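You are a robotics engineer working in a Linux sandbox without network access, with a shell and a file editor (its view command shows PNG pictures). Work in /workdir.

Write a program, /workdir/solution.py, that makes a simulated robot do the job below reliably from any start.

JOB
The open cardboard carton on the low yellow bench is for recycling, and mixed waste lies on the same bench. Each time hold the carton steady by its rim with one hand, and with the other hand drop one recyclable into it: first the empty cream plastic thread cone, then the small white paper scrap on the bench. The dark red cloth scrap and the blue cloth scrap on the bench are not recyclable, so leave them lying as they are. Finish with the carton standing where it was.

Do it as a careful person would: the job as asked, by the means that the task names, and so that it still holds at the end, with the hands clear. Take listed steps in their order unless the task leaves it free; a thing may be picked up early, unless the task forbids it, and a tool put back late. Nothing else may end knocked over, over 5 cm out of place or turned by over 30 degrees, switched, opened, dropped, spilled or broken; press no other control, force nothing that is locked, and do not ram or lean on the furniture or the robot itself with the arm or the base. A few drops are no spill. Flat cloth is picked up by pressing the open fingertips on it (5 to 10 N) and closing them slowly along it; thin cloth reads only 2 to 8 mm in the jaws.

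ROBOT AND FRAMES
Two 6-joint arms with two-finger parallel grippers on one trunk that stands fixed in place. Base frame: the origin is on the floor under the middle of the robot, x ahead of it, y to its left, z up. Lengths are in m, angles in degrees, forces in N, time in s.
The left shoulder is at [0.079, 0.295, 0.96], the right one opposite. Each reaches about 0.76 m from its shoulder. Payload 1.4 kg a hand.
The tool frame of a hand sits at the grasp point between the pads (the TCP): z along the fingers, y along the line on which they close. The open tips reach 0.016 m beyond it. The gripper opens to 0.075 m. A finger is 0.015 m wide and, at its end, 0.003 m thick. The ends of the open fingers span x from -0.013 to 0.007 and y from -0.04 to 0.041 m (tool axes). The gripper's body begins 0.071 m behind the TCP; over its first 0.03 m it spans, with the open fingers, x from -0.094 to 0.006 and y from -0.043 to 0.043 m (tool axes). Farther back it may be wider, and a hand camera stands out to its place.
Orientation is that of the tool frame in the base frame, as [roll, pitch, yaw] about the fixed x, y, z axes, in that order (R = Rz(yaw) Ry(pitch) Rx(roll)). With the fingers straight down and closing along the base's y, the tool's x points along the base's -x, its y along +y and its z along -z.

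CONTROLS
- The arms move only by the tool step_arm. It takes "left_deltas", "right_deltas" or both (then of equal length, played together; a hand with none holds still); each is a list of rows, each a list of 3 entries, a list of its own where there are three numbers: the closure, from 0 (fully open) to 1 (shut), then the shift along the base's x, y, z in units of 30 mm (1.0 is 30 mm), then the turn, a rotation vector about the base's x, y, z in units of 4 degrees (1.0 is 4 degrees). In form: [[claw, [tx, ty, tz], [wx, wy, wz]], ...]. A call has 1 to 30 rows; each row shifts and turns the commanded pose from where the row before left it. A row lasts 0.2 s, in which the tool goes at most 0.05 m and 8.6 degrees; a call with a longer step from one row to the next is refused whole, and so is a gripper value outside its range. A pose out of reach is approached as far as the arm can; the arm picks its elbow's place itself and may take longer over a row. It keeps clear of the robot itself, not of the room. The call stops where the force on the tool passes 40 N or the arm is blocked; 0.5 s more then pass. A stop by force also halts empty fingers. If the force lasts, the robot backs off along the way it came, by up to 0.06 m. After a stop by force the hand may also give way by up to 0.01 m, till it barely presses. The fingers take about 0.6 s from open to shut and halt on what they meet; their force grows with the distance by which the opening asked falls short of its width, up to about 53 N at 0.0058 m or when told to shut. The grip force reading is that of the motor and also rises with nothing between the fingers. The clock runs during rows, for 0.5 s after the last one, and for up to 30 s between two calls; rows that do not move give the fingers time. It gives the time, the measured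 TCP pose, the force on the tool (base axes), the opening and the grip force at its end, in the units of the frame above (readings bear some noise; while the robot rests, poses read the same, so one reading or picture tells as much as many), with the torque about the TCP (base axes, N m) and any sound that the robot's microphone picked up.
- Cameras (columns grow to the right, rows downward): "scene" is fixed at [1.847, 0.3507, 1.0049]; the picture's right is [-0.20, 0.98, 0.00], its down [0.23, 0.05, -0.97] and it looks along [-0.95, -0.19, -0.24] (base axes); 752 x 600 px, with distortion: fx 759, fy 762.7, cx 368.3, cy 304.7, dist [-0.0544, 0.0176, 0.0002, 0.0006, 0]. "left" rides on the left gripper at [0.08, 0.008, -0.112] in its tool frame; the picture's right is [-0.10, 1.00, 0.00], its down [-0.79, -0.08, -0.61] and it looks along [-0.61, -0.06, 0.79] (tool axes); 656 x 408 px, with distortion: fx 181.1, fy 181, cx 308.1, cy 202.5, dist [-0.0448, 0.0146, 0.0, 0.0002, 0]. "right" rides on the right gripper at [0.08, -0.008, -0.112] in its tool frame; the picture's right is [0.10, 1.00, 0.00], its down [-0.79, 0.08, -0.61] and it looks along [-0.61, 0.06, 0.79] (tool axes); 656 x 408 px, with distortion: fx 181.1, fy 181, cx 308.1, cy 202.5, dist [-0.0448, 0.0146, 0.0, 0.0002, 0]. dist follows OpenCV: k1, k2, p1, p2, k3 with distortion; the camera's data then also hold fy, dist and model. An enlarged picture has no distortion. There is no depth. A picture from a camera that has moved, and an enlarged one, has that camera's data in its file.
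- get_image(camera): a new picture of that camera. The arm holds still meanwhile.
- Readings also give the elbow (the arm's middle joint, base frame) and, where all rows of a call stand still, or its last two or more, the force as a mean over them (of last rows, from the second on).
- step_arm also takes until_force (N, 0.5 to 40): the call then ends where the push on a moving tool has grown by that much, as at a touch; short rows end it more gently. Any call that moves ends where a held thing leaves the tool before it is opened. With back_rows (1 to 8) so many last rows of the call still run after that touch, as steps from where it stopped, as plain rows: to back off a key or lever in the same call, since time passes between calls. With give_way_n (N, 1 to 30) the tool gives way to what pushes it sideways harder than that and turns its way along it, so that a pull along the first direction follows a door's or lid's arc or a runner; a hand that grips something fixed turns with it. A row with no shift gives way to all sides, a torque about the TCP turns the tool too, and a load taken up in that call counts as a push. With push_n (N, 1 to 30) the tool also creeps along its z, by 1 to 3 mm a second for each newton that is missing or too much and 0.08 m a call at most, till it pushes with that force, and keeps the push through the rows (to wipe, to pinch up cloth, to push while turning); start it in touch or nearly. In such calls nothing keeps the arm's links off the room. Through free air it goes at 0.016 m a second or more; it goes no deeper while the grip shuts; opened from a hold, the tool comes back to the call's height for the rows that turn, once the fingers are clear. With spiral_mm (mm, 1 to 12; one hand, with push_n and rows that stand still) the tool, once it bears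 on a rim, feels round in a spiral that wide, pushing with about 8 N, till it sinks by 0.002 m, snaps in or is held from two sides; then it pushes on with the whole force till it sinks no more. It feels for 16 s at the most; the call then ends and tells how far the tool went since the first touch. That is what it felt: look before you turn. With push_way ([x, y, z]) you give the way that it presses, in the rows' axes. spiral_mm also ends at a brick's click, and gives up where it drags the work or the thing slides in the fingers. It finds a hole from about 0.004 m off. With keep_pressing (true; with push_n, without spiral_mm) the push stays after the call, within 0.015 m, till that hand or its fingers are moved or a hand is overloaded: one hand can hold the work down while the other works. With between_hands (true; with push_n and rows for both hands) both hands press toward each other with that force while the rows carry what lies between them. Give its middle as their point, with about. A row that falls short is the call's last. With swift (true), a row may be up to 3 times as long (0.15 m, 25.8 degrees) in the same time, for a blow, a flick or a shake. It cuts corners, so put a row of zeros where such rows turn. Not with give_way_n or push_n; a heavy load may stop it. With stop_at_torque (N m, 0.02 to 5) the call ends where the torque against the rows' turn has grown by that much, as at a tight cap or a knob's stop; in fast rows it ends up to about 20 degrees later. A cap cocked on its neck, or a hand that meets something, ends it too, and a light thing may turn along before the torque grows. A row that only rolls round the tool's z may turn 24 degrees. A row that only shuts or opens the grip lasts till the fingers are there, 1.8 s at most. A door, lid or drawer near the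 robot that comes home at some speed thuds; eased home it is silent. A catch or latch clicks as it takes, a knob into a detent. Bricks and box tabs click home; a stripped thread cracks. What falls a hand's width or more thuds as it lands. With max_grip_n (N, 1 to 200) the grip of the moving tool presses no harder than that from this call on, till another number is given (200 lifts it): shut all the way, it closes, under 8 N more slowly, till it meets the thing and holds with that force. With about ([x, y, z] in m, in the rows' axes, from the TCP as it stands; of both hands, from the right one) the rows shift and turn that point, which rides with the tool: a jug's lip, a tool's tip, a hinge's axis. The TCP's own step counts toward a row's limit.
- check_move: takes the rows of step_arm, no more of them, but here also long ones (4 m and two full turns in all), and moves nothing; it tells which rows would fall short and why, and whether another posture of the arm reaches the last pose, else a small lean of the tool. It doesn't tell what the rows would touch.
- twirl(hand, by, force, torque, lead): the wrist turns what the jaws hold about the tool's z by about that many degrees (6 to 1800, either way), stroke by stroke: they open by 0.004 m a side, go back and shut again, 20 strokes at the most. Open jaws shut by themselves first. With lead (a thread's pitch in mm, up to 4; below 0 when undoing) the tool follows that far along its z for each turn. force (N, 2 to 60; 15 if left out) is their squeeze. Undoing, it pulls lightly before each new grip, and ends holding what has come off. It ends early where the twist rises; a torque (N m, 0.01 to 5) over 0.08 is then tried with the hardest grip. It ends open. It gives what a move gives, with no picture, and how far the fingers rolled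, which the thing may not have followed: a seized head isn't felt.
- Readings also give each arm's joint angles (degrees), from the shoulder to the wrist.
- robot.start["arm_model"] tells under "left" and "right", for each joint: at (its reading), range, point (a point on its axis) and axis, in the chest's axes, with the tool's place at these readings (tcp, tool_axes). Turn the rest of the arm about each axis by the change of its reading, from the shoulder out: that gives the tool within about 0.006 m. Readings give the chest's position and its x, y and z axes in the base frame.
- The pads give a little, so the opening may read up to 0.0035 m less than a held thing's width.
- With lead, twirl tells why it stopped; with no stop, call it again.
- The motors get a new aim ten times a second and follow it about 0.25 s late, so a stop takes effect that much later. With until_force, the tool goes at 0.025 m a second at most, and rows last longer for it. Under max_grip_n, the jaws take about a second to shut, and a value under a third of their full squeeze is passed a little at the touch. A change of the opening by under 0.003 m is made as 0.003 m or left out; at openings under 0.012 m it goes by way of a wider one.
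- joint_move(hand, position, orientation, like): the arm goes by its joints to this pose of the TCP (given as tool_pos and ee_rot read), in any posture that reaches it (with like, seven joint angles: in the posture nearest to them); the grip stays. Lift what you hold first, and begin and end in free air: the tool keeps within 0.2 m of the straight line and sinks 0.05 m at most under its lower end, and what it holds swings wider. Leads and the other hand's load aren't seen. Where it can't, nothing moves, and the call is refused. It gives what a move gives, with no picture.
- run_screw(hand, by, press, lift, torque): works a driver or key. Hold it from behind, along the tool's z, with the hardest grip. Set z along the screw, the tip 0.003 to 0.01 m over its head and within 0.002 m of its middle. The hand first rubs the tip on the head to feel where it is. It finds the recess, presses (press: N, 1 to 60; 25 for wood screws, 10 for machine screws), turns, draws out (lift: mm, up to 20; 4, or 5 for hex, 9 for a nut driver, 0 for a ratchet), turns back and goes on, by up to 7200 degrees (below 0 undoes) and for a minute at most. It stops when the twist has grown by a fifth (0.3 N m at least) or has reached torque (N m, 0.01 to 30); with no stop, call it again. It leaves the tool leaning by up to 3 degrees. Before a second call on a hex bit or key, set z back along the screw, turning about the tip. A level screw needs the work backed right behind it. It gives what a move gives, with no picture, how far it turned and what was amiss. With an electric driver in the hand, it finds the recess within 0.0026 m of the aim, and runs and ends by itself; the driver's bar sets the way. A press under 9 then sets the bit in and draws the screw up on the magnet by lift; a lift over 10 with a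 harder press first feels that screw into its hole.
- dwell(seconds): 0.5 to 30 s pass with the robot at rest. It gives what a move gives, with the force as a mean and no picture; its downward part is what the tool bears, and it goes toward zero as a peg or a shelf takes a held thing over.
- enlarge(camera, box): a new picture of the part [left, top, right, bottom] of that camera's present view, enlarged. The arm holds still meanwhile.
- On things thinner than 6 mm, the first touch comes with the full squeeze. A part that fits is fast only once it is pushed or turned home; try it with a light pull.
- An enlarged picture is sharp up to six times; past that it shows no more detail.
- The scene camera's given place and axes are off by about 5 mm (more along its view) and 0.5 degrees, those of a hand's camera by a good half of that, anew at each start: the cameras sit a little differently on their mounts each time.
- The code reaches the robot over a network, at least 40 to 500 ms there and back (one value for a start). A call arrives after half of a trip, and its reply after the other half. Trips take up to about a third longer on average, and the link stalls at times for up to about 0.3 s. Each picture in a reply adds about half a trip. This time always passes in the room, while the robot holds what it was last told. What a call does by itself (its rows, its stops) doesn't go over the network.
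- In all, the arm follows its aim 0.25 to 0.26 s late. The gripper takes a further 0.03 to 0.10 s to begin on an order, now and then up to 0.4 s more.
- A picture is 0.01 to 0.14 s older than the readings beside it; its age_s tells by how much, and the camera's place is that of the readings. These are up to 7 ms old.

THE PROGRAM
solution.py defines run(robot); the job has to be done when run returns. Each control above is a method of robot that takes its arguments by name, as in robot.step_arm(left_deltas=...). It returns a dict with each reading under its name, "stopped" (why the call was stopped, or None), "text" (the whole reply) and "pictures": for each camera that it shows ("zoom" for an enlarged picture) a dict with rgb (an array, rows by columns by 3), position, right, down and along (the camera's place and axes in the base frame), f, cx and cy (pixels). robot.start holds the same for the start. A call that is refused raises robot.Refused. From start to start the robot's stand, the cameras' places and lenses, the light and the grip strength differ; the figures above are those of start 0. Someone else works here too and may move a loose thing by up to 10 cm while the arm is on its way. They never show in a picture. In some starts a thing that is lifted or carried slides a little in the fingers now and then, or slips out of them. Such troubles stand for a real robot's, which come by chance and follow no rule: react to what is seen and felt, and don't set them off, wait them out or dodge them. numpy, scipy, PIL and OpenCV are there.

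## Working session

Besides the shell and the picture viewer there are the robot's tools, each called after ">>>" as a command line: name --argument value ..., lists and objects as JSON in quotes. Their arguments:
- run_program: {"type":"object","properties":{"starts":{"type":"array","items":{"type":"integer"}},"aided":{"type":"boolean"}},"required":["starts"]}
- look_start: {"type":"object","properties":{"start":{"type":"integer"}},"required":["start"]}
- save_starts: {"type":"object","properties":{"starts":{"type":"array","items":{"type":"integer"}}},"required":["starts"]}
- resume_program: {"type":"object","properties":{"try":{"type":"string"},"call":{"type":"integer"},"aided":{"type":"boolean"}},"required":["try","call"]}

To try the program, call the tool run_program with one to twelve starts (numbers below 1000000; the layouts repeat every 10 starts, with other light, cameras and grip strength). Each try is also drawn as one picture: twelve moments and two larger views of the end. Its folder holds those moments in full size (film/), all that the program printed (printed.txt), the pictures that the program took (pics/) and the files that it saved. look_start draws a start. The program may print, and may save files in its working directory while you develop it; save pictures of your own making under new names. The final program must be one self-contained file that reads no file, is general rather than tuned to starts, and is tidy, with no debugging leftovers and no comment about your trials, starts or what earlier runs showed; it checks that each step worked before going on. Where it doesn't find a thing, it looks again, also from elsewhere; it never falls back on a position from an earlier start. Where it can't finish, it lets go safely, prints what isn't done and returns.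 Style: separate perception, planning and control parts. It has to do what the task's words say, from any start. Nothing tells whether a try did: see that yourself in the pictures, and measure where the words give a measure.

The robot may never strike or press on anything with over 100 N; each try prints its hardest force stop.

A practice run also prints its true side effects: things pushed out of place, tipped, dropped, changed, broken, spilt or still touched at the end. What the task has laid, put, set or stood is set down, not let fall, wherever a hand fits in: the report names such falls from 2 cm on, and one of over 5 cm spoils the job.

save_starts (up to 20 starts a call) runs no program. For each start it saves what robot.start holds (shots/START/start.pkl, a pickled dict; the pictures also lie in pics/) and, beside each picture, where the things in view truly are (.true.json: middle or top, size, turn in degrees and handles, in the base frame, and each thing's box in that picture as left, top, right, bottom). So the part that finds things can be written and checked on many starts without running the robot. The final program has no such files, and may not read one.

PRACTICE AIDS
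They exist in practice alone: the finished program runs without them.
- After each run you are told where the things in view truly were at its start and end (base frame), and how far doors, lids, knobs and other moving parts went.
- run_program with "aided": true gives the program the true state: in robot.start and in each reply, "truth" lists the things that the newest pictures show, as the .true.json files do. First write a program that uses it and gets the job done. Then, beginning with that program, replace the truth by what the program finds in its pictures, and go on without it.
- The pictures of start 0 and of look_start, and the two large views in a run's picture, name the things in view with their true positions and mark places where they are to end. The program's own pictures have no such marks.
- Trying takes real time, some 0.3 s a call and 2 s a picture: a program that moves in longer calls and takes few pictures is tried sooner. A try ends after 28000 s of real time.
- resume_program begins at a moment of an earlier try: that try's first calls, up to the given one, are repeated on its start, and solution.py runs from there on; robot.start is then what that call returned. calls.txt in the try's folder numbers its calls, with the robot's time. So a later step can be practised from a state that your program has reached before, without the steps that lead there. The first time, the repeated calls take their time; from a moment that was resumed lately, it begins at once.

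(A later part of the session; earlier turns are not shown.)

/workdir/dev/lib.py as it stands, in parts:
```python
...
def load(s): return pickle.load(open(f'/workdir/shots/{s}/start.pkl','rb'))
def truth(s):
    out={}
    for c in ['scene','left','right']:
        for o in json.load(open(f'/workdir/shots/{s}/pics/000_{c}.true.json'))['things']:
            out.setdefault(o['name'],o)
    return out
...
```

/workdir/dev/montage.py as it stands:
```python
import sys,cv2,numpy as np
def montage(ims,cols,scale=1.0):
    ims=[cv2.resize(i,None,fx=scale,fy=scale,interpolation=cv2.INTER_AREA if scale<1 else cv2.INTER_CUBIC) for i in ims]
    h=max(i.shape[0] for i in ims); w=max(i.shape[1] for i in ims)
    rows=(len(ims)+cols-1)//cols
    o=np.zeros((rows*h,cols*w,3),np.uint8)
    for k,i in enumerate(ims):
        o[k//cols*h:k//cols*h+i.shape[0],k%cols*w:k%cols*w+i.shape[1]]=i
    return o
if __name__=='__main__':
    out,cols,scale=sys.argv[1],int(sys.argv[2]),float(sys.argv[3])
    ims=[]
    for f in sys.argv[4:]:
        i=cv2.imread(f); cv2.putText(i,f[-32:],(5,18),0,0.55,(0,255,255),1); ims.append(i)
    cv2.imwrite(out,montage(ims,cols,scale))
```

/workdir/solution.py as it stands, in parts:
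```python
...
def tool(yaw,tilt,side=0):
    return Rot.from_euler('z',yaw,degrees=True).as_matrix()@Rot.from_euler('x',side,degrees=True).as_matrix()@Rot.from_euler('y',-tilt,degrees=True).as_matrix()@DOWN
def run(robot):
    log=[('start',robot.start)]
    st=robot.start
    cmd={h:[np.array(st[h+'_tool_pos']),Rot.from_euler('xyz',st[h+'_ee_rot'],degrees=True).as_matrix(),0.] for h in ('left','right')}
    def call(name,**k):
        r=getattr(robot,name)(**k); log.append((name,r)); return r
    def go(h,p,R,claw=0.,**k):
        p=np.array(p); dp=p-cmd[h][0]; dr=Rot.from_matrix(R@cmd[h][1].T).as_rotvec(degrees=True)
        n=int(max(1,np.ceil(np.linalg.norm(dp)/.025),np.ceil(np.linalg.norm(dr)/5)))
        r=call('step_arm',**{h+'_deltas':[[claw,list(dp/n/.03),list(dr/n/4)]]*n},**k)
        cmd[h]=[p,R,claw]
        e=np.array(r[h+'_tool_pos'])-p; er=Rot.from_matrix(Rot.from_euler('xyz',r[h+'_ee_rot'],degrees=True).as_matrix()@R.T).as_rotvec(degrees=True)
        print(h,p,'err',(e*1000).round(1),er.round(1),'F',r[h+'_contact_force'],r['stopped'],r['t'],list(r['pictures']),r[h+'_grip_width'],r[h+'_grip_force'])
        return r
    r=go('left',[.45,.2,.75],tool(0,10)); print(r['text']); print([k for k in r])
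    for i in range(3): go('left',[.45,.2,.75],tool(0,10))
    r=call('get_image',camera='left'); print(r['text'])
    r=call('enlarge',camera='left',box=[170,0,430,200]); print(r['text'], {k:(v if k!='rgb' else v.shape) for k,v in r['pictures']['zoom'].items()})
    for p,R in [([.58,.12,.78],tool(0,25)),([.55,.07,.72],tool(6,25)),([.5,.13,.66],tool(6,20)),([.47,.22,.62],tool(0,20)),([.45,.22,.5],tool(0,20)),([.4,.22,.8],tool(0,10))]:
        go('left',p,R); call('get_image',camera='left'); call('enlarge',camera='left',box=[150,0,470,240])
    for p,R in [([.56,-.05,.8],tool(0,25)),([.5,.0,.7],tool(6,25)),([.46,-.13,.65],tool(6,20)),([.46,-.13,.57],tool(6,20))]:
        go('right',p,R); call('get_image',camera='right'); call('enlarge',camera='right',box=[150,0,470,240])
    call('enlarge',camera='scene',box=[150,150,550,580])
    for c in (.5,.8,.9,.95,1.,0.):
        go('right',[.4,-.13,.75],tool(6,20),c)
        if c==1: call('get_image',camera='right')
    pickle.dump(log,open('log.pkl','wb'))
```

View /workdir/view/a.png

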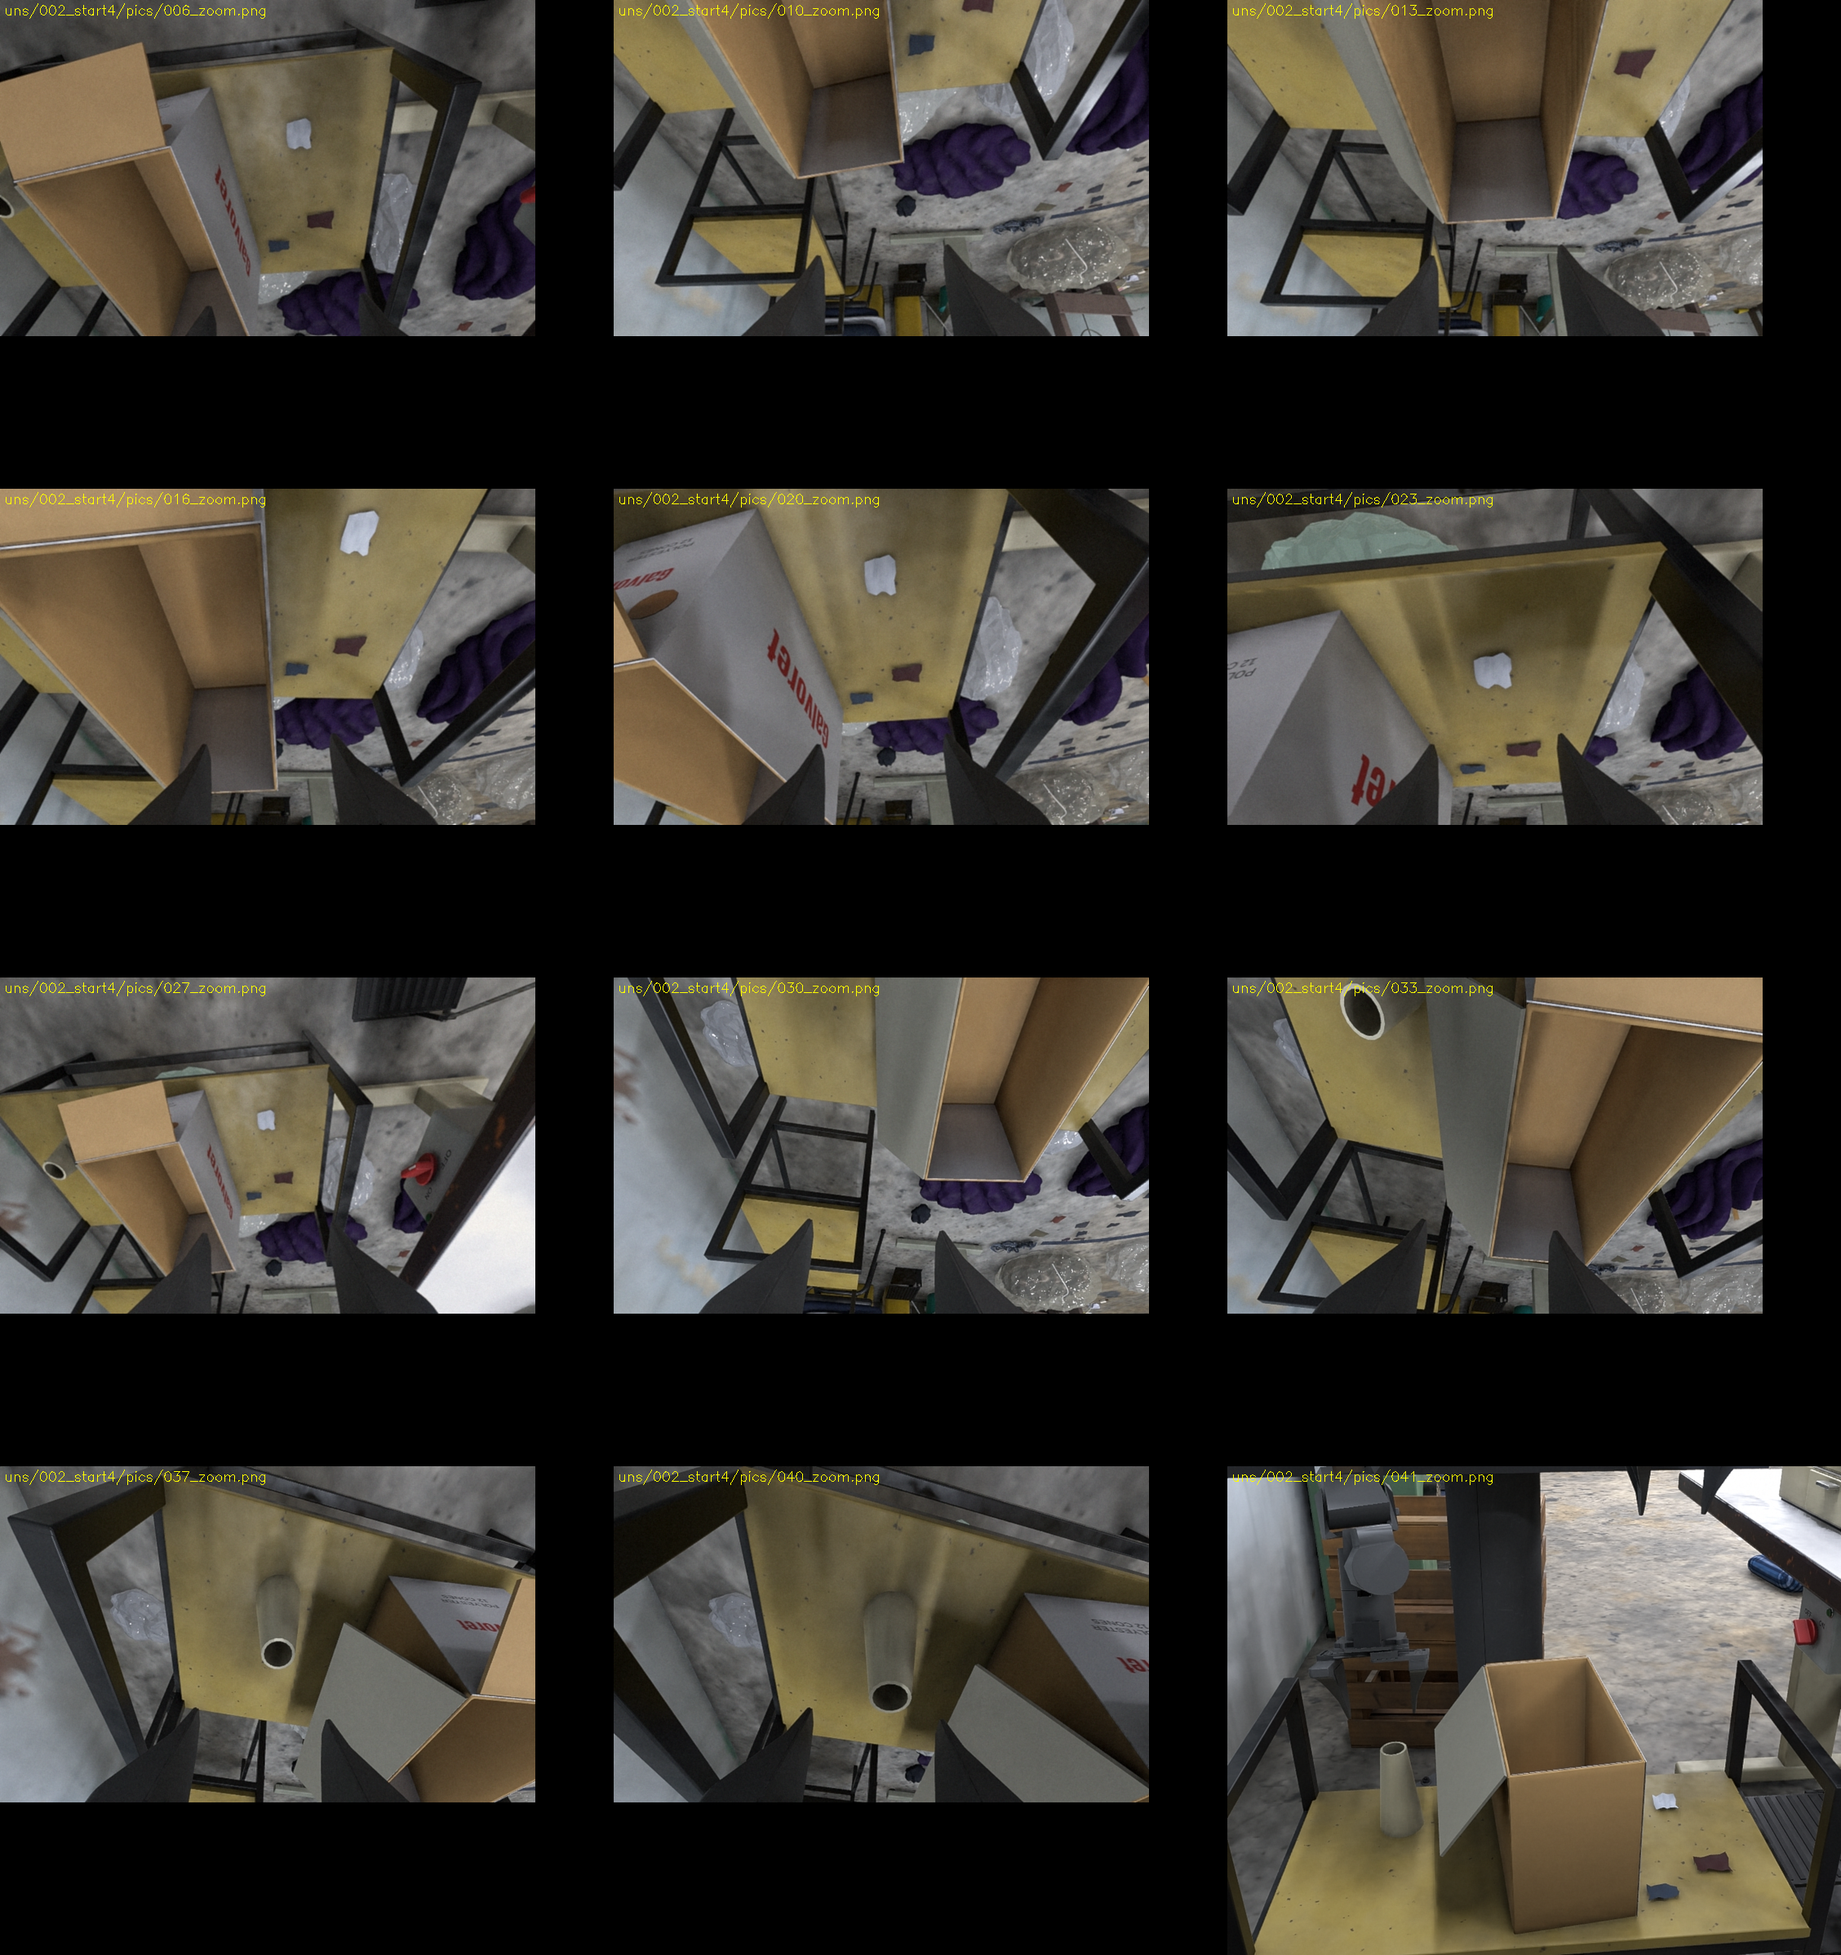

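```bash
cd /workdir; head -c 700 runs/002_start4/calls.txt; cat > dev/p1_head.py <<'E'
"""Drop a thread cone and a paper scrap into a carton that the other hand holds by its rim.

The hands' readings are some degrees and millimetres off. So every picture is first matched
with a model of the carton; that gives the hand's true turn and its place beside the carton.
Things are then located, and moves planned, in the carton's frame: origin under the middle
of its floor, x along it away from the short flap, y away from the long flap, z up.
"""
import copy
import itertools
from dataclasses import dataclass

import cv2
import numpy as np
from scipy.spatial.distance import cdist
from scipy.spatial.transform import Rotation

# Sizes of the things (m).
CARTON_LENGTH, CARTON_WIDTH, CARTON_HEIGHT = 0.236, 0.130, 0.200
LONG_FLAP_OUT, LONG_FLAP_DOWN = 0.071, 0.098
SHORT_FLAP_OUT, SHORT_FLAP_DOWN = 0.060, 0.035
CONE_HEIGHT, CONE_FOOT_RADIUS, CONE_TOP_RADIUS = 0.115, 0.028, 0.016
PAPER_SIZE, PAPER_HEIGHT = 0.032, 0.008
BENCH_HEIGHT, BENCH_LENGTH, BENCH_DEPTH, RAIL_HEIGHT = 0.40, 0.58, 0.28, 0.18

JAW_SPAN = 0.075
TIP_REACH = 0.016
UP = np.array([0.0, 0.0, 1.0])


# ----------------------------------------------------------------------------- geometry

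def turn(axis, degrees):
    return Rotation.from_euler(axis, degrees, degrees=True).as_matrix()


def unit(vectors):
    return vectors / np.maximum(np.linalg.norm(vectors, axis=-1, keepdims=True), 1e-12)


@dataclass
class Pose:
    """A frame: its origin, and its axes as the columns of a matrix."""
    origin: np.ndarray
    axes: np.ndarray

    def __matmul__(self, other):
        return Pose(self.place(other.origin), self.axes @ other.axes)

    def inverse(self):
        return Pose(-self.origin @ self.axes, self.axes.T)

    def place(self, points):
        return np.asarray(points) @ self.axes.T + self.origin

    def shifted(self, offset):
        return Pose(self.origin + offset, self.axes)

    def way_to(self, other):
        """The shift and the rotation vector (degrees) that lead to another pose."""
        return (other.origin - self.origin,
                Rotation.from_matrix(other.axes @ self.axes.T).as_rotvec(degrees=True))

    def toward(self, other, share):
        shift, spin = self.way_to(other)
        return Pose(self.origin + share * shift,
                    Rotation.from_rotvec(share * spin, degrees=True).as_matrix() @ self.axes)


def carton_panels():
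    """The four walls and two flaps, each as a rim corner, the way along the rim and the way down."""
    half_l, half_w = CARTON_LENGTH / 2, CARTON_WIDTH / 2
    along, across = [CARTON_LENGTH, 0, 0], [0, CARTON_WIDTH, 0]
    down = [0, 0, -CARTON_HEIGHT]
    corner = [-half_l, -half_w, CARTON_HEIGHT]
    return np.array([[corner, along, down],
                     [corner, across, down],
                     [[-half_l, half_w, CARTON_HEIGHT], along, down],
                     [[half_l, -half_w, CARTON_HEIGHT], across, down],
                     [corner, along, [0, -LONG_FLAP_OUT, -LONG_FLAP_DOWN]],
                     [corner, across, [-SHORT_FLAP_OUT, 0, -SHORT_FLAP_DOWN]]])


PANELS = carton_panels()

E
cat > dev/p2_carton.py <<'E'

# --------------------------------------------------------------------------- perception

class View:
    """A picture with its camera; `camera` has the axes right, down and along."""

    def __init__(self, picture):
        axes = np.array([picture["right"], picture["down"], picture["along"]]).T
        self.camera = Pose(np.array(picture["position"], float), Rotation.from_matrix(axes).as_matrix())
        self.focal = np.array([picture["f"], picture.get("fy", picture["f"])], float)
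        self.centre = np.array([picture["cx"], picture["cy"]], float)
        self.dist = np.array(picture.get("dist", np.zeros(5)), float)
        self.rgb = cv2.GaussianBlur(np.asarray(picture["rgb"], np.float32), (0, 0), 0.7)
        self.log = np.log(self.rgb + 12.0)
        self.free = np.ones(self.rgb.shape[:2], np.float32)

    def seen_from(self, camera):
        view = copy.copy(self)
        view.camera = camera
        return view

    def project(self, points):
        local = (np.asarray(points) - self.camera.origin) @ self.camera.axes
        flat = np.clip(local[..., :2] / np.maximum(local[..., 2:], 1e-4), -4, 4)
        r2 = (flat ** 2).sum(-1, keepdims=True)
        return flat * (1 + self.dist[0] * r2 + self.dist[1] * r2 ** 2) * self.focal + self.centre

    def shows(self, pixels):
        return pick(self.free, pixels) > 0.5

    def cover(self, centres, radii):
        """Mark what lies behind these balls as hidden."""
        depths = (centres - self.camera.origin) @ self.camera.axes[:, 2]
        for pixel, radius, depth in zip(self.project(centres), radii, depths):
            if depth > radius + 0.01:
                size = int(1.1 * self.focal[0] * radius / depth) + 3
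                cv2.circle(self.free, tuple(int(p) for p in pixel), size, 0.0, -1)


def pick(image, pixels):
    """An image's values at these pixels, interpolated; zero outside it."""
    flat = pixels.reshape(-1, 2).astype(np.float32)
    grid = np.pad(flat, ((0, 512 - len(flat) % 512), (0, 0))).reshape(-1, 512, 2)
    values = cv2.remap(image, grid, None, cv2.INTER_LINEAR).reshape((-1,) + image.shape[2:])
    return values[:len(flat)].reshape(pixels.shape[:-1] + image.shape[2:])


def behind_carton(eye, points, margin=0.0):
    """Which points the carton hides from the eye (carton frame)."""
    rays = points - eye
    hidden = np.zeros(rays.shape[:-1], bool)
    near_end = 1 - 0.004 / np.linalg.norm(rays, axis=-1)
    for corner, *sides in PANELS:
        normal = np.cross(*sides)
        share = (corner - eye) @ normal / (rays @ normal + 1e-12)
        hit = eye + share[..., None] * rays - corner
        inside = (share > 0) & (share < near_end)
        for side in sides:
            length = np.linalg.norm(side)
            inside &= np.abs(hit @ side / length - length / 2) < length / 2 + margin
        hidden |= inside
    return hidden


def carton_edges(spacing):
    """Points on the panels' edges, with each edge's direction."""
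    edges = {}
    for corner, along, down in PANELS:
        for start, way in ((corner, along), (corner + down, along), (corner, down), (corner + along, down)):
            edges[tuple(np.round(np.r_[start, way], 4))] = start, way
    points, ways = [], []
    for start, way in edges.values():
        count = max(3, round(np.linalg.norm(way) / spacing))
        points += [start + way * (i + 0.5) / count for i in range(count)]
        ways += [unit(way)] * count
    return np.array(points), np.array(ways)


@dataclass
class CartonFit:
    """Where one camera has the carton, and how far that camera is turned from its reading.

    `state` holds the carton's x, y, z and heading, then the camera's turn as a rotation vector.
    """
    state: np.ndarray
    quality: float = 0.0

    @property
    def carton(self):
        return Pose(self.state[:3].copy(), turn("z", self.state[3]))

    @property
    def skew(self):
        return Rotation.from_rotvec(self.state[4:], degrees=True).as_matrix()

    def truly(self, read, pivot=None):
        """The carton-frame pose of something that is read at this base-frame pose."""
        pivot = read.origin if pivot is None else pivot
        return self.carton.inverse() @ Pose(pivot - self.skew @ pivot, self.skew) @ read

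    def as_read(self, pose):
        """The base-frame reading that the tool has at this carton-frame pose."""
        placed = self.carton @ pose
        return Pose(placed.origin, self.skew.T @ placed.axes)


def find_edges(view, pixels, normals, reach):
    """Along each normal: the offset to the likeliest edge, and whether there is one."""
    offsets = np.arange(-reach - 1.5, reach + 1.6, 0.5)
    line = pixels[:, None] + offsets[:, None] * normals[:, None]
    tangents = normals[:, None, ::-1] * [1, -1]
    profile = np.mean([pick(view.log, line + side * tangents) for side in (-1.5, 0, 1.5)], axis=0)
    slope = np.linalg.norm(profile[:, 2:] - profile[:, :-2], axis=-1)
    middle, offsets = slope[:, 1:-1], offsets[2:-2]
    peaks = (middle >= slope[:, 2:]) & (middle > slope[:, :-2]) & (middle > 0.03)
    merit = peaks * np.sqrt(np.minimum(middle, 0.25)) * np.exp(-(offsets / reach) ** 2)
    return offsets[merit.argmax(1)], merit.max(1) > 0


def refine_carton(view, pivot, guess, prior, spread):
    """Pull the carton's edges onto the picture's, from `guess`, keeping near `prior`."""
    points, ways = carton_edges(0.007)
    steps = np.array([1e-4] * 3 + [1e-2] * 4)

    def placed(state):
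        return view.seen_from(CartonFit(state).truly(view.camera, pivot))

    state, quality = guess.copy(), 0.0
    for reach in (12, 9, 7, 5, 4, 3, 3, 3):
        local = placed(state)
        pixels = local.project(points)
        seen = view.shows(pixels) & ~behind_carton(local.camera.origin, points)
        if seen.sum() < 30:
            return CartonFit(state)
        normals = unit(local.project(points + 1e-3 * ways) - pixels)[seen, ::-1] * [1, -1]
        pixels = pixels[seen]
        offsets, found = find_edges(view, pixels, normals, reach)
        slopes = np.stack([((placed(state + nudge).project(points[seen]) - pixels) * normals).sum(1)
                           for nudge in np.diag(steps)], axis=1) / steps
        change = np.zeros(7)
        for _ in range(4):
            weights = 0.1 * found / (1 + ((offsets - slopes @ change) / (0.35 * reach)) ** 2)
            change = np.linalg.solve(slopes.T * weights @ slopes + np.diag(spread ** -2.0),
                                     slopes.T @ (weights * offsets) + (prior - state) / spread ** 2)
        state += change
        slack = 0.7 + 0.002 * view.focal[0] / np.linalg.norm(points[seen] - local.camera.origin, axis=1)
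        quality = np.mean(found & (np.abs(offsets - slopes @ change) < slack))
    return CartonFit(state, quality)
E
cat dev/p1_head.py dev/p2_carton.py > dev/core.py
cat > dev/t1.py <<'E'
import sys; sys.path.insert(0,'dev')
import core as C, pickle, numpy as np, cv2, time
from montage import montage
np.set_printoptions(precision=4,suppress=True,linewidth=170)
log=pickle.load(open('runs/002_start4/log.pkl','rb'))
ims=[];last=None;fit={}
def draw(v,p,k=1):
    im=cv2.resize(np.ascontiguousarray(p['rgb'][...,::-1]),None,fx=k,fy=k,interpolation=cv2.INTER_CUBIC)
    P,_=C.carton_edges(.007); P=P[~C.behind_carton(v.camera.origin,P)]
    for q in (v.project(P)+.5)*k-.5: cv2.circle(im,tuple(int(round(x)) for x in q),1,(255,0,255),-1)
    return im
for n,r in log:
    if 'left_tool_pos' in r: last=r
    for c,p in r['pictures'].items():
        if c!='zoom': h=c
        if p['position'][0]>.9: h='scene'
        v=C.View(p); piv=np.array(last[h+'_tool_pos']) if h!='scene' else v.camera.origin
        g=fit.get(h,np.array([.548,.066,.4,6,0,0,0.])); g[3]=6
        t=time.time();f=C.refine_carton(v,piv,g,g,np.array([.02,.02,.02,.01,4,4,4]));f=C.refine_carton(v,piv,f.state,g,np.array([.02,.02,.02,.01,4,4,4]));fit[h]=f.state
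        print(h,c,piv,f.state,round(f.quality,2),round(time.time()-t,2))
        if c=='zoom': ims.append(draw(v.seen_from(f.truly(v.camera,piv)),p)[:490])
cv2.imwrite('view/a.png',montage([ims[i] for i in (0,3,4,6,8,9)],3))
E
python3 dev/t1.py
```

```text
1 1.6 s step_arm
2 2.4 s step_arm
3 3.2 s step_arm
4 3.9 s step_arm
5 4.0 s get_image
6 4.1 s enlarge
7 6.2 s step_arm
8 6.2 s get_image
9 6.4 s enlarge
10 7.8 s step_arm
11 7.9 s get_image
12 8.0 s enlarge
13 9.4 s step_arm
14 9.5 s get_image
15 9.6 s enlarge
16 11.2 s step_arm
17 11.3 s get_image
18 11.4 s enlarge
19 13.0 s step_arm
20 13.1 s get_image
21 13.2 s enlarge
22 16.5 s step_arm
23 16.6 s get_image
24 16.7 s enlarge
25 18.9 s step_arm
26 19.0 s get_image
27 19.1 s enlarge
28 20.9 s step_arm
29 21.0 s get_image
30 21.1 s enlarge
31 22.9 s step_arm
32 23.0 s get_image
33 23.2 s enlarge
34 24.6 s step_arm
35 24.7 s get_image
36 24.8 s enlarge
37 24.9 s enlarge
38 27.1 s step_arm
39 scene scene [1.2014 0.0059 0.9694] [ 0.5507  0.0621  0.41    6.      0.4173  0.7745 -0.6008] 0.93 0.05
right right [ 0.3859 -0.0795  0.8264] [ 0.5355  0.0719  0.4006  6.     -0.866   4.1893 -0.6908] 0.87 0.04
left left [0.3748 0.2372 0.8155] [ 0.5379  0.0687  0.4091  6.     -1.0081 -2.7101  1.3756] 0.79 0.04
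left left [0.4502 0.2026 0.7528] [ 0.5403  0.0705  0.4084  6.     -1.0379 -2.7626  1.438 ] 0.89 0.04
left zoom [0.4502 0.2026 0.7528] [ 0.5368  0.0724  0.4085  6.     -0.8085 -2.1323  1.2371] 0.93 0.04
left left [0.5804 0.1222 0.7848] [ 0.5405  0.0679  0.401   6.     -0.4254 -1.1624  1.491 ] 0.92 0.03
left zoom [0.5804 0.1222 0.7848] [ 0.5358  0.0688  0.4     6.     -0.1538 -0.3151  1.2299] 0.96 0.04
left left [0.5525 0.0692 0.7283] [ 0.5322  0.0691  0.4005  6.     -0.3874  0.4546 -0.4856] 0.86 0.04
left zoom [0.5525 0.0692 0.7283] [ 0.5315  0.0689  0.4031  6.     -0.579   0.2578  0.9813] 0.96 0.06
left left [0.5006 0.1285 0.6577] [ 0.5219  0.0692  0.3987  6.     -1.1477  1.5301  0.1246] 0.86 0.04
left zoom [0.5006 0.1285 0.6577] [ 0.5258  0.0692  0.4002  6.     -1.5012  0.9726  0.5069] 0.91 0.04
left left [0.4725 0.2186 0.6199] [ 0.521   0.0734  0.396   6.     -0.3883  1.3828 -0.4771] 0.77 0.04
left zoom [0.4725 0.2186 0.6199] [ 0.5202  0.0742  0.3981  6.     -0.3928  1.4275 -0.4582] 0.82 0.03
left left [0.4506 0.2221 0.5024] [ 0.5212  0.0675  0.3923  6.     -1.2564  2.9889 -1.7368] 0.75 0.03
left zoom [0.4506 0.2221 0.5024] [ 0.5366  0.0738  0.3988  6.     -0.5113 -1.9982  1.0981] 0.99 0.03
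left left [0.3993 0.2233 0.794 ] [ 0.5382  0.0714  0.4113  6.     -0.9674 -2.738   1.4657] 0.87 0.04
left zoom [0.3993 0.2233 0.794 ] [ 0.5375  0.0721  0.4108  6.     -0.8435 -2.5183  1.197 ] 0.88 0.04
right right [ 0.5592 -0.0467  0.8047] [ 0.5506  0.071   0.4089  6.     -0.7126  3.1376 -0.6782] 0.97 0.03
right zoom [ 0.5592 -0.0467  0.8047] [ 0.5485  0.0704  0.4088  6.     -0.9251  3.3692 -0.454 ] 0.93 0.03
right right [0.5046 0.0007 0.7079] [ 0.5393  0.0735  0.4106  6.     -1.9312  3.8021 -0.0248] 0.86 0.04
right zoom [0.5046 0.0007 0.7079] [ 0.5372  0.0739  0.4108  6.     -1.9101  4.112  -0.0476] 0.93 0.03
right right [ 0.4566 -0.1316  0.644 ] [ 0.5386  0.069   0.4118  6.      0.8701  3.1121 -0.1091] 0.77 0.04
right zoom [ 0.4566 -0.1316  0.644 ] [ 0.5464  0.0756  0.4032  6.     -0.1474  2.9524 -1.5628] 0.89 0.03
right right [ 0.4613 -0.1303  0.5743] [ 0.5439  0.0741  0.403   6.     -0.5731  3.193  -1.8406] 0.77 0.04
right zoom [ 0.4613 -0.1303  0.5743] [ 0.5454  0.0816  0.4121  6.      2.8981  2.0077 -0.9965] 0.95 0.03
scene zoom [1.2014 0.0059 0.9694] [ 0.5542  0.0621  0.4115  6.      0.4698  0.6871 -0.5324] 0.94 0.04
right right [ 0.3975 -0.1327  0.7468] [ 0.5427  0.0772  0.3993  6.     -0.3393  4.1355 -0.008 ] 0.89 0.04
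```

View /workdir/view/a.png

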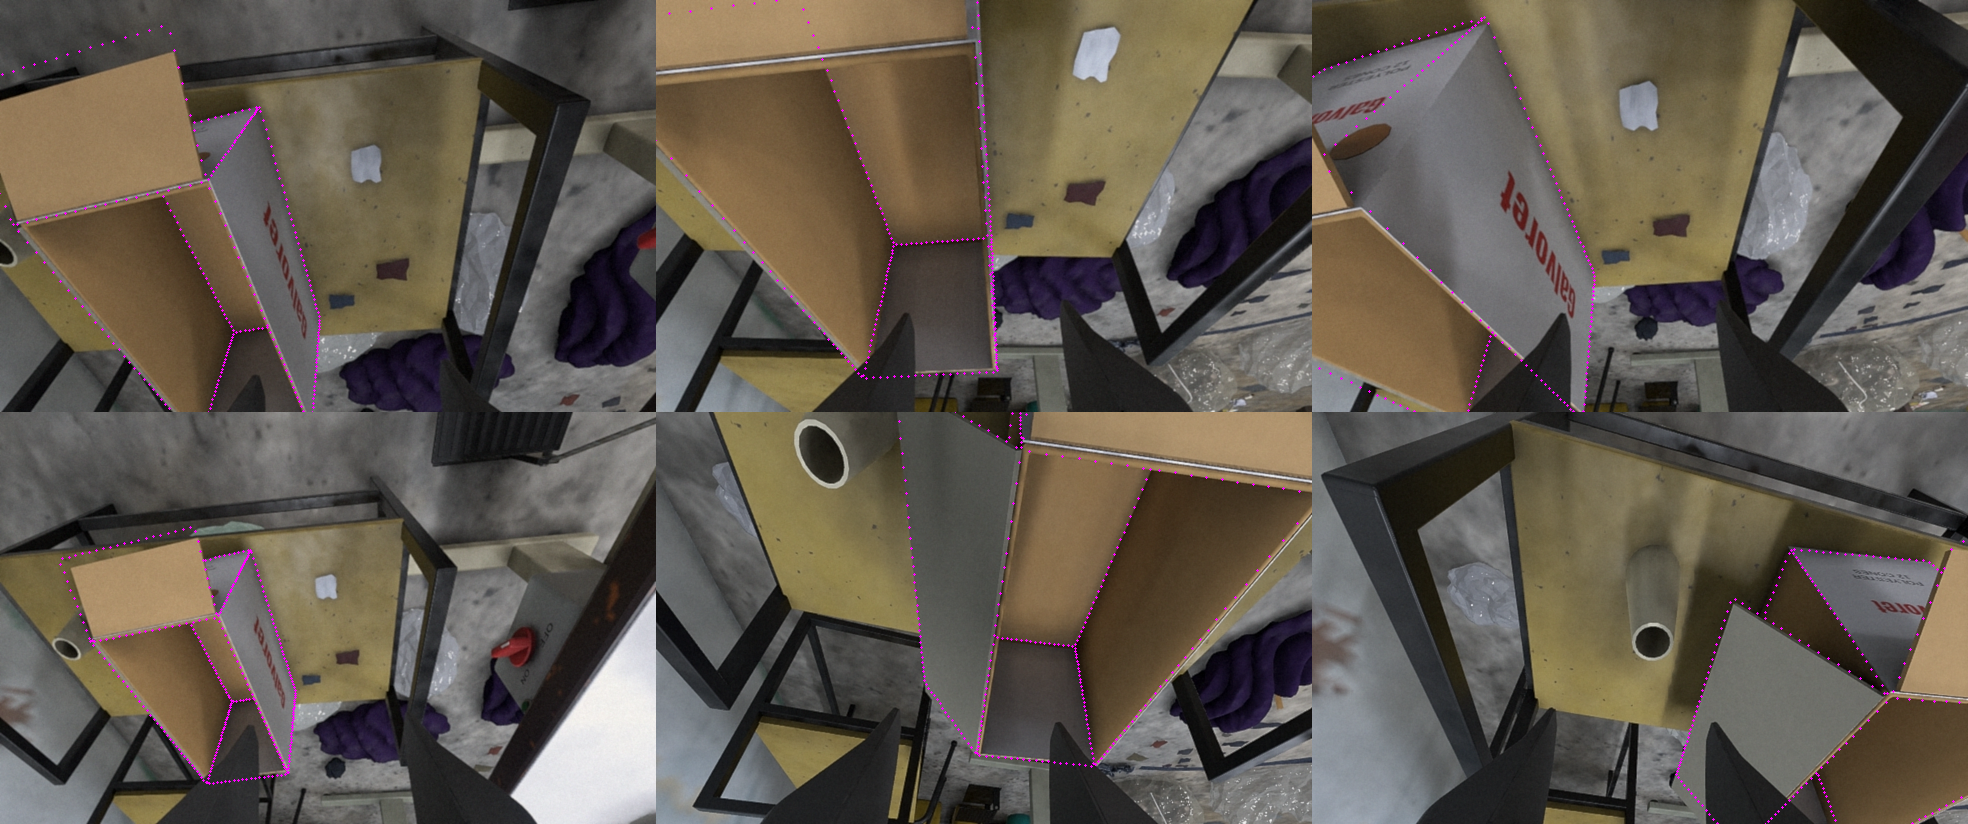

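```bash
cd /workdir; cat > dev/calib.py <<'E'
import sys; sys.path.insert(0,'dev')
import core as C, pickle, numpy as np, cv2, time
from lib import load, truth
np.set_printoptions(precision=4,suppress=True,linewidth=170)
names='CARTON_LENGTH CARTON_WIDTH LONG_FLAP_OUT LONG_FLAP_DOWN SHORT_FLAP_OUT SHORT_FLAP_DOWN'.split()
def setshape(s):
    for n,v in zip(names,s): setattr(C,n,v)
    C.PANELS=C.carton_panels()
def edges():
    out=[];ws=[]
    for corner,along,down in C.PANELS:
        for s,w in ((corner, along), (corner + down, along), (corner, down), (corner + along, down)):
            for i in range(20): out.append(s+w*(i+.5)/20); ws.append(C.unit(w))
    return np.array(out),np.array(ws)
log=pickle.load(open('runs/002_start4/log.pkl','rb'))
obs=[]
for n,r in log:
    if 'left_tool_pos' in r: last=r
    for c,p in r['pictures'].items():
        if c!='zoom': h=c
        if p['position'][0]>.9: h='scene'
        v=C.View(p); piv=np.array(last[h+'_tool_pos']) if h!='scene' else v.camera.origin
        obs.append([v,piv,np.array([.54,.07,.405,6]+{'left':[-1,-2.5,1.4],'right':[-.8,3.5,-.7],'scene':[.4,.7,-.6]}[h]),h+c])
for s in range(20):
    p=load(s)['pictures']['scene'];v=C.View(p);obs.append([v,v.camera.origin,np.array([truth(s)['open thread carton']['centre'][0]+.02,.068,.4,6,0,0,0]),'s%d'%s])
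s=np.array([.25,.13,.073,.098,.047,.04])
for it in range(6):
    setshape(s);H=np.zeros((6,6));g=np.zeros(6)
    for o in obs:
        v,piv,st,nm=o
        f=C.refine_carton(v,piv,st,st,np.array([.02,.02,.02,.01,2,2,2]));o[2]=f.state
        if it==5 and nm[0]!='s': print(nm,piv,f.state,round(f.quality,2))
        pl=lambda x:v.seen_from(C.CartonFit(x).truly(v.camera,piv))
        P,W=edges();l=pl(f.state);px=l.project(P);seen=v.shows(px)&~C.behind_carton(l.camera.origin,P)
        n=C.unit(l.project(P+1e-3*W)-px)[seen,::-1]*[1,-1];px=px[seen];off,fo=C.find_edges(v,px,n,8 if it<2 else 4)
        J=[]
        for d in np.diag([1e-4]*3+[1e-2]*4): J.append(((pl(f.state+d).project(P[seen])-px)*n).sum(1)/d.max())
        for d in np.eye(6)*1e-4:
            setshape(s+d);J.append(((l.project(edges()[0][seen])-px)*n).sum(1)/1e-4)
        setshape(s);J=np.array(J).T;w=fo/(1+(off/2)**2)
        A=J.T*w@J+np.diag([1e3]*3+[1e3,.1,.1,.1]+[0]*6);b=J.T@(w*off)
        K=A[7:,:7]@np.linalg.inv(A[:7,:7]);H+=A[7:,7:]-K@A[:7,7:];g+=b[7:]-K@b[:7]
    s=s+np.linalg.solve(H,g);print(s)
E
python3 dev/calib.py
```

```text
[0.2504 0.1318 0.0717 0.0928 0.0494 0.0401]
[0.249  0.1326 0.0703 0.0891 0.0514 0.0405]
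[0.2479 0.1328 0.0698 0.0879 0.0521 0.0401]
[0.2468 0.1329 0.0696 0.0872 0.0526 0.0397]
[0.2463 0.1329 0.0695 0.0868 0.0528 0.0392]
rightright [ 0.3859 -0.0795  0.8264] [ 0.5448  0.0754  0.4116  6.      0.2243  2.3409 -1.2627] 0.86
leftleft [0.3748 0.2372 0.8155] [ 0.547   0.0664  0.4079  6.     -1.1915 -3.3302  1.652 ] 0.83
leftleft [0.4502 0.2026 0.7528] [ 0.5495  0.0658  0.4036  6.     -1.5307 -3.3411  1.8688] 0.91
leftzoom [0.4502 0.2026 0.7528] [ 0.5463  0.0662  0.4031  6.     -1.4576 -2.6117  1.4995] 0.96
leftleft [0.5804 0.1222 0.7848] [ 0.5585  0.0689  0.3867  6.     -0.1229 -3.3036  1.5726] 0.84
leftzoom [0.5804 0.1222 0.7848] [ 0.5374  0.0683  0.3952  6.     -0.7389 -1.0131  1.2113] 0.87
leftleft [0.5525 0.0692 0.7283] [ 0.5507  0.0665  0.393   6.     -1.2896 -2.5399  0.642 ] 0.88
leftzoom [0.5525 0.0692 0.7283] [ 0.5386  0.0661  0.3985  6.     -1.8219 -1.228   0.5492] 0.98
leftleft [0.5006 0.1285 0.6577] [ 0.5297  0.068   0.4004  6.     -1.5664 -0.7191  0.3644] 0.89
leftzoom [0.5006 0.1285 0.6577] [ 0.5329  0.0679  0.4002  6.     -1.6687 -0.8965  0.6197] 0.93
leftleft [0.4725 0.2186 0.6199] [ 0.5499  0.0665  0.3945  6.     -1.6694 -3.3644  1.0245] 0.92
leftzoom [0.4725 0.2186 0.6199] [ 0.5294  0.068   0.3964  6.0001 -1.2589 -1.058  -0.3144] 0.78
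leftleft [0.4506 0.2221 0.5024] [ 0.5444  0.0699  0.4036  6.     -2.4861 -3.2361  1.2812] 0.81
leftzoom [0.4506 0.2221 0.5024] [ 0.5455  0.0683  0.3939  6.     -1.1233 -2.3882  1.2054] 1.0
leftleft [0.3993 0.2233 0.794 ] [ 0.5499  0.0658  0.4055  6.     -1.4795 -3.403   1.8467] 0.88
leftzoom [0.3993 0.2233 0.794 ] [ 0.5491  0.0675  0.4058  6.     -1.2851 -3.2321  1.6899] 0.89
rightright [ 0.5592 -0.0467  0.8047] [ 0.5511  0.0721  0.4056  6.     -0.574   2.6095 -0.7095] 0.96
rightzoom [ 0.5592 -0.0467  0.8047] [ 0.5466  0.0709  0.4062  6.     -0.8133  3.0996 -0.3398] 1.0
rightright [0.5046 0.0007 0.7079] [ 0.5421  0.0764  0.4074  6.     -1.4408  3.2501 -0.2772] 0.9
rightzoom [0.5046 0.0007 0.7079] [ 0.5415  0.0766  0.4076  6.     -1.486   3.4076 -0.242 ] 0.96
rightright [ 0.4566 -0.1316  0.644 ] [ 0.5463  0.0742  0.4089  6.      0.7088  2.9476 -0.5869] 0.8
rightzoom [ 0.4566 -0.1316  0.644 ] [ 0.5463  0.0749  0.4083  6.      0.6826  3.0875 -0.5045] 0.96
rightright [ 0.4613 -0.1303  0.5743] [ 0.5442  0.0725  0.4053  6.     -0.1752  3.26   -0.7176] 0.84
rightzoom [ 0.4613 -0.1303  0.5743] [ 0.5447  0.075   0.4071  6.      0.5871  2.9189 -0.3516] 0.98
rightright [ 0.3975 -0.1327  0.7468] [ 0.5458  0.0735  0.4112  6.      0.2135  2.7822 -0.6744] 0.91
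[0.246  0.133  0.0695 0.0865 0.053  0.0386]
```

```bash
cd /workdir; python3 - <<'E'
s=open('solution.py').read()
i=s.index("    r=go('left',[.45,.2,.75]")
s=s[:i]+'''    def zoom(cam,X,half):
        p=call('get_image',camera=cam)['pictures'][cam] if cam!='scene' else st['pictures']['scene']
        v=np.array(X)-p['position'];z=v@p['along'];u=p['cx']+p['f']*(v@p['right'])/z;w=p['cy']+p['f']*(v@p['down'])/z;r=p['f']*half/z
        H,W=p['rgb'].shape[:2]
        call('enlarge',camera=cam,box=[int(max(0,u-r*W/H)),int(max(0,w-r)),int(min(W,u+r*W/H)),int(min(H,w+r))])
    zoom('scene',[.67,.01,.59],.05);zoom('scene',[.43,.05,.59],.07);zoom('scene',[.48,-.13,.46],.075);zoom('scene',[.47,.22,.4],.04)
    go('left',[.33,.25,.85],tool(0,0))
    for yaw,c in ((0,0),(0,.95),(90,0),(-90,0)):
        if yaw==-90: go('right',[.42,-.1,.70],tool(0,0),c)
        go('right',[.42 if yaw==0 else .46,-.1,.70],tool(yaw if yaw>=0 else -85,0),c); zoom('scene',[.46,-.1,.82],.16)
    go('right',[.45,-.1,.70],tool(6,10));go('right',[.45,-.01,.65],tool(6,20));zoom('right',[.44,-.01,.6],.04)
    go('right',[.4,-.2,.80],tool(6,10))
    go('left',[.47,.13,.66],tool(6,20));zoom('left',[.44,.12,.6],.04)
    for rows in ([[0,[0,-12,0],[0,0,0]]],[[0,[0,-1,.5],[0,0,0]]]*12,[[0,[10,0,0],[0,0,0]]]):
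        r=robot.check_move(left_deltas=rows); print({k:v for k,v in r.items() if k!='truth'})
    pickle.dump(log,open('log.pkl','wb'))
'''
open('solution.py','w').write(s)
E
```

```text
(no output)
```

>>> run_program --starts '[19]' --aided true

```text
start 19: the program ran to its end; ended at 40 s after 25 calls; force stops 0; side effects: none; picture: runs/003_start19/film.png
truly, at the start (base frame, m): open thread carton middle [0.522, 0.028, 0.501], turned -84.0 degrees; empty thread cone middle [0.48, -0.13, 0.457], turned -90.0 degrees; paper scrap middle [0.47, 0.22, 0.404], turned -90.0 degrees; cloth scrap middle [0.59, 0.25, 0.403], turned -90.0 degrees; cloth scrap middle [0.629, 0.18, 0.403], turned -90.0 degrees; coverstitch machine looper cover middle [0.29, 0.478, 0.772], turned to 0.0 degrees (shut 0.0, open 85.0); coverstitch machine stitch dial middle [0.42, 0.5, 0.88], turned to 70.0 degrees (shut 0.0, open 140.0); coverstitch machine power switch middle [0.45, 0.39, 0.639], turned to 0.0 degrees (shut 0.0, open 90.0); coverstitch machine third tension knob middle [0.36, 0.509, 0.999], turned to 90.0 degrees (shut 0.0, open 180.0); coverstitch machine second tension knob middle [0.31, 0.509, 1.002], turned to 90.0 degrees (shut 0.0, open 180.0); coverstitch machine first tension knob middle [0.26, 0.509, 1.005], turned to 90.0 degrees (shut 0.0, open 180.0); coverstitch machine needle bar middle [0.17, 0.55, 0.886], slid to 0.0 (shut 0.0, open 0.024); coverstitch machine presser foot middle [0.17, 0.565, 0.863], slid to 0.012 (shut 0.0, open 0.012); coverstitch machine hand wheel middle [0.497, 0.57, 0.93], turned to -0.0 degrees (shut 0.0, open 360.0)
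truly, at the end (base frame, m): open thread carton middle [0.522, 0.028, 0.501], turned -84.0 degrees; empty thread cone middle [0.48, -0.13, 0.457], turned -90.0 degrees; paper scrap middle [0.47, 0.22, 0.404], turned -90.0 degrees; cloth scrap middle [0.59, 0.25, 0.403], turned -90.0 degrees; cloth scrap middle [0.629, 0.18, 0.403], turned -90.0 degrees; coverstitch machine power switch middle [0.45, 0.39, 0.639], turned to 0.0 degrees (shut 0.0, open 90.0); bundle bench middle [0.545, 0.035, 0.29], turned -90.0 degrees; coverstitch machine looper cover middle [0.29, 0.478, 0.772], turned to 0.0 degrees (shut 0.0, open 85.0); coverstitch machine stitch dial middle [0.42, 0.5, 0.88], turned to 70.0 degrees (shut 0.0, open 140.0)
truly, parts that move: coverstitch machine looper cover turns from 0 (shut) to 85 (open) degrees: 0 at the start, 0 to 0 on the way, 0 at the end; coverstitch machine stitch dial turns from 0 (shut) to 140 (open) degrees: 70 at the start, 70 to 70 on the way, 70 at the end; coverstitch machine power switch turns from 0 (shut) to 90 (open) degrees: 0 at the start, 0 to 0 on the way, 0 at the end; coverstitch machine third tension knob turns from 0 (shut) to 180 (open) degrees: 90 at the start, 90 to 90 on the way, 90 at the end; coverstitch machine second tension knob turns from 0 (shut) to 180 (open) degrees: 90 at the start, 90 to 90 on the way, 90 at the end; coverstitch machine first tension knob turns from 0 (shut) to 180 (open) degrees: 90 at the start, 90 to 90 on the way, 90 at the end; coverstitch machine needle bar slides from 0 (shut) to 24 (open) mm: 0 at the start, 0 to 0 on the way, 0 at the end; coverstitch machine presser foot slides from 0 (shut) to 12 (open) mm: 12 at the start, 12 to 12 on the way, 12 at the end
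left [0.33 0.25 0.85] err [ 0.1 -0.6 -1.6] [0.6 0.7 0.1] F [2.7, -0.6, -0.6] None 3.8 [] 0.075 0.1
right [ 0.42 -0.1   0.7 ] err [ 0.  -1.4  2.5] [0.1 0.  0.1] F [-3.2, -2.7, 1.9] None 6.1 [] 0.075 0.1
right [ 0.42 -0.1   0.7 ] err [ 1.6 -0.9  2.7] [ 0.3 -0.2  0.1] F [-2.9, -1.1, 0.9] None 8.2 [] 0.0036 0.1
right [ 0.46 -0.1   0.7 ] err [ 0.7 -0.2  0.3] [ 0.   0.1 -0.7] F [5.3, 3.3, -1.5] None 13.3 [] 0.075 0.0
right [ 0.42 -0.1   0.7 ] err [-3.5 -0.2 -4.9] [-0.4  0.9  0.8] F [6.2, 3.6, -4.2] None 18.5 [] 0.075 0.1
right [ 0.46 -0.1   0.7 ] err [-2.8  0.4 -4.7] [-0.3  0.7  0.8] F [4.3, 1.9, -1.5] None 22.8 [] 0.075 0.1
right [ 0.45 -0.1   0.7 ] err [ 1.3 -2.7 -1.7] [-0.5  0.7 -0.6] F [6.5, 2.7, -2.7] None 28.1 [] 0.075 0.1
right [ 0.45 -0.01  0.65] err [ 1.4 -1.8  4.7] [0.2 0.3 0. ] F [-3.5, -3.5, 2.8] None 30.0 [] 0.075 0.0
right [ 0.4 -0.2  0.8] err [ 2.6  1.  -3. ] [-0.2 -0.4 -0. ] F [4.4, 2.4, -1.8] None 34.1 [] 0.075 0.1
left [0.47 0.13 0.66] err [-2.3  0.2  3. ] [-0.1  0.5 -0.1] F [-5.4, 2.6, 3.3] None 37.2 [] 0.075 0.1
{'stopped': None, 'text': 'left hand would fall short: row 1 (row 1: the arm would meet the other arm; short by 0.162 m and 0.0 degrees; no clear posture reaches the last pose from here)', 'left hand would fall short': 'row 1 (row 1: the arm would meet the other arm; short by 0.162 m and 0.0 degrees; no clear posture reaches the last pose from here)', 'pictures': {}}
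{'stopped': None, 'text': 'left hand would fall short: row 7, 8, 9, 10, 11, 12 (row 7: the arm would meet the other arm; short by 0.011 m and 0.0 degrees; no clear posture reaches the last pose from here)', 'left hand would fall short': 'row 7, 8, 9, 10, 11, 12 (row 7: the arm would meet the other arm; short by 0.011 m and 0.0 degrees; no clear posture reaches the last pose from here)', 'pictures': {}}
{'stopped': None, 'text': 'left hand would fall short: row 1 (row 1: the arm is stretched; short by 0.168 m and 0.0 degrees; no clear posture reaches the last pose from here)', 'left hand would fall short': 'row 1 (row 1: the arm is stretched; short by 0.168 m and 0.0 degrees; no clear posture reaches the last pose from here)', 'pictures': {}}
```

```bash
cd /workdir; python3 dev/montage.py view/a.png 4 0.66 $(ls runs/003_start19/pics/*zoom.png); for f in $(ls runs/003_start19/pics/*zoom.json | sed -n '3p;5p'); do cat $f; echo; done
```

```text
{"position": [1.2429, 0.1142, 0.8267], "right": [-0.0689, 0.9976, 0.0], "down": [0.2303, 0.0159, -0.973], "along": [-0.9707, -0.0671, -0.2308], "f": 3294.0, "cx": 1132.8, "cy": -395.1, "age_s": 0.055}
{"position": [1.2429, 0.1142, 0.8267], "right": [-0.0689, 0.9976, 0.0], "down": [0.2303, 0.0159, -0.973], "along": [-0.9707, -0.0671, -0.2308], "f": 1422.5, "cx": 676.7, "cy": 630.7, "age_s": 0.04}
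```

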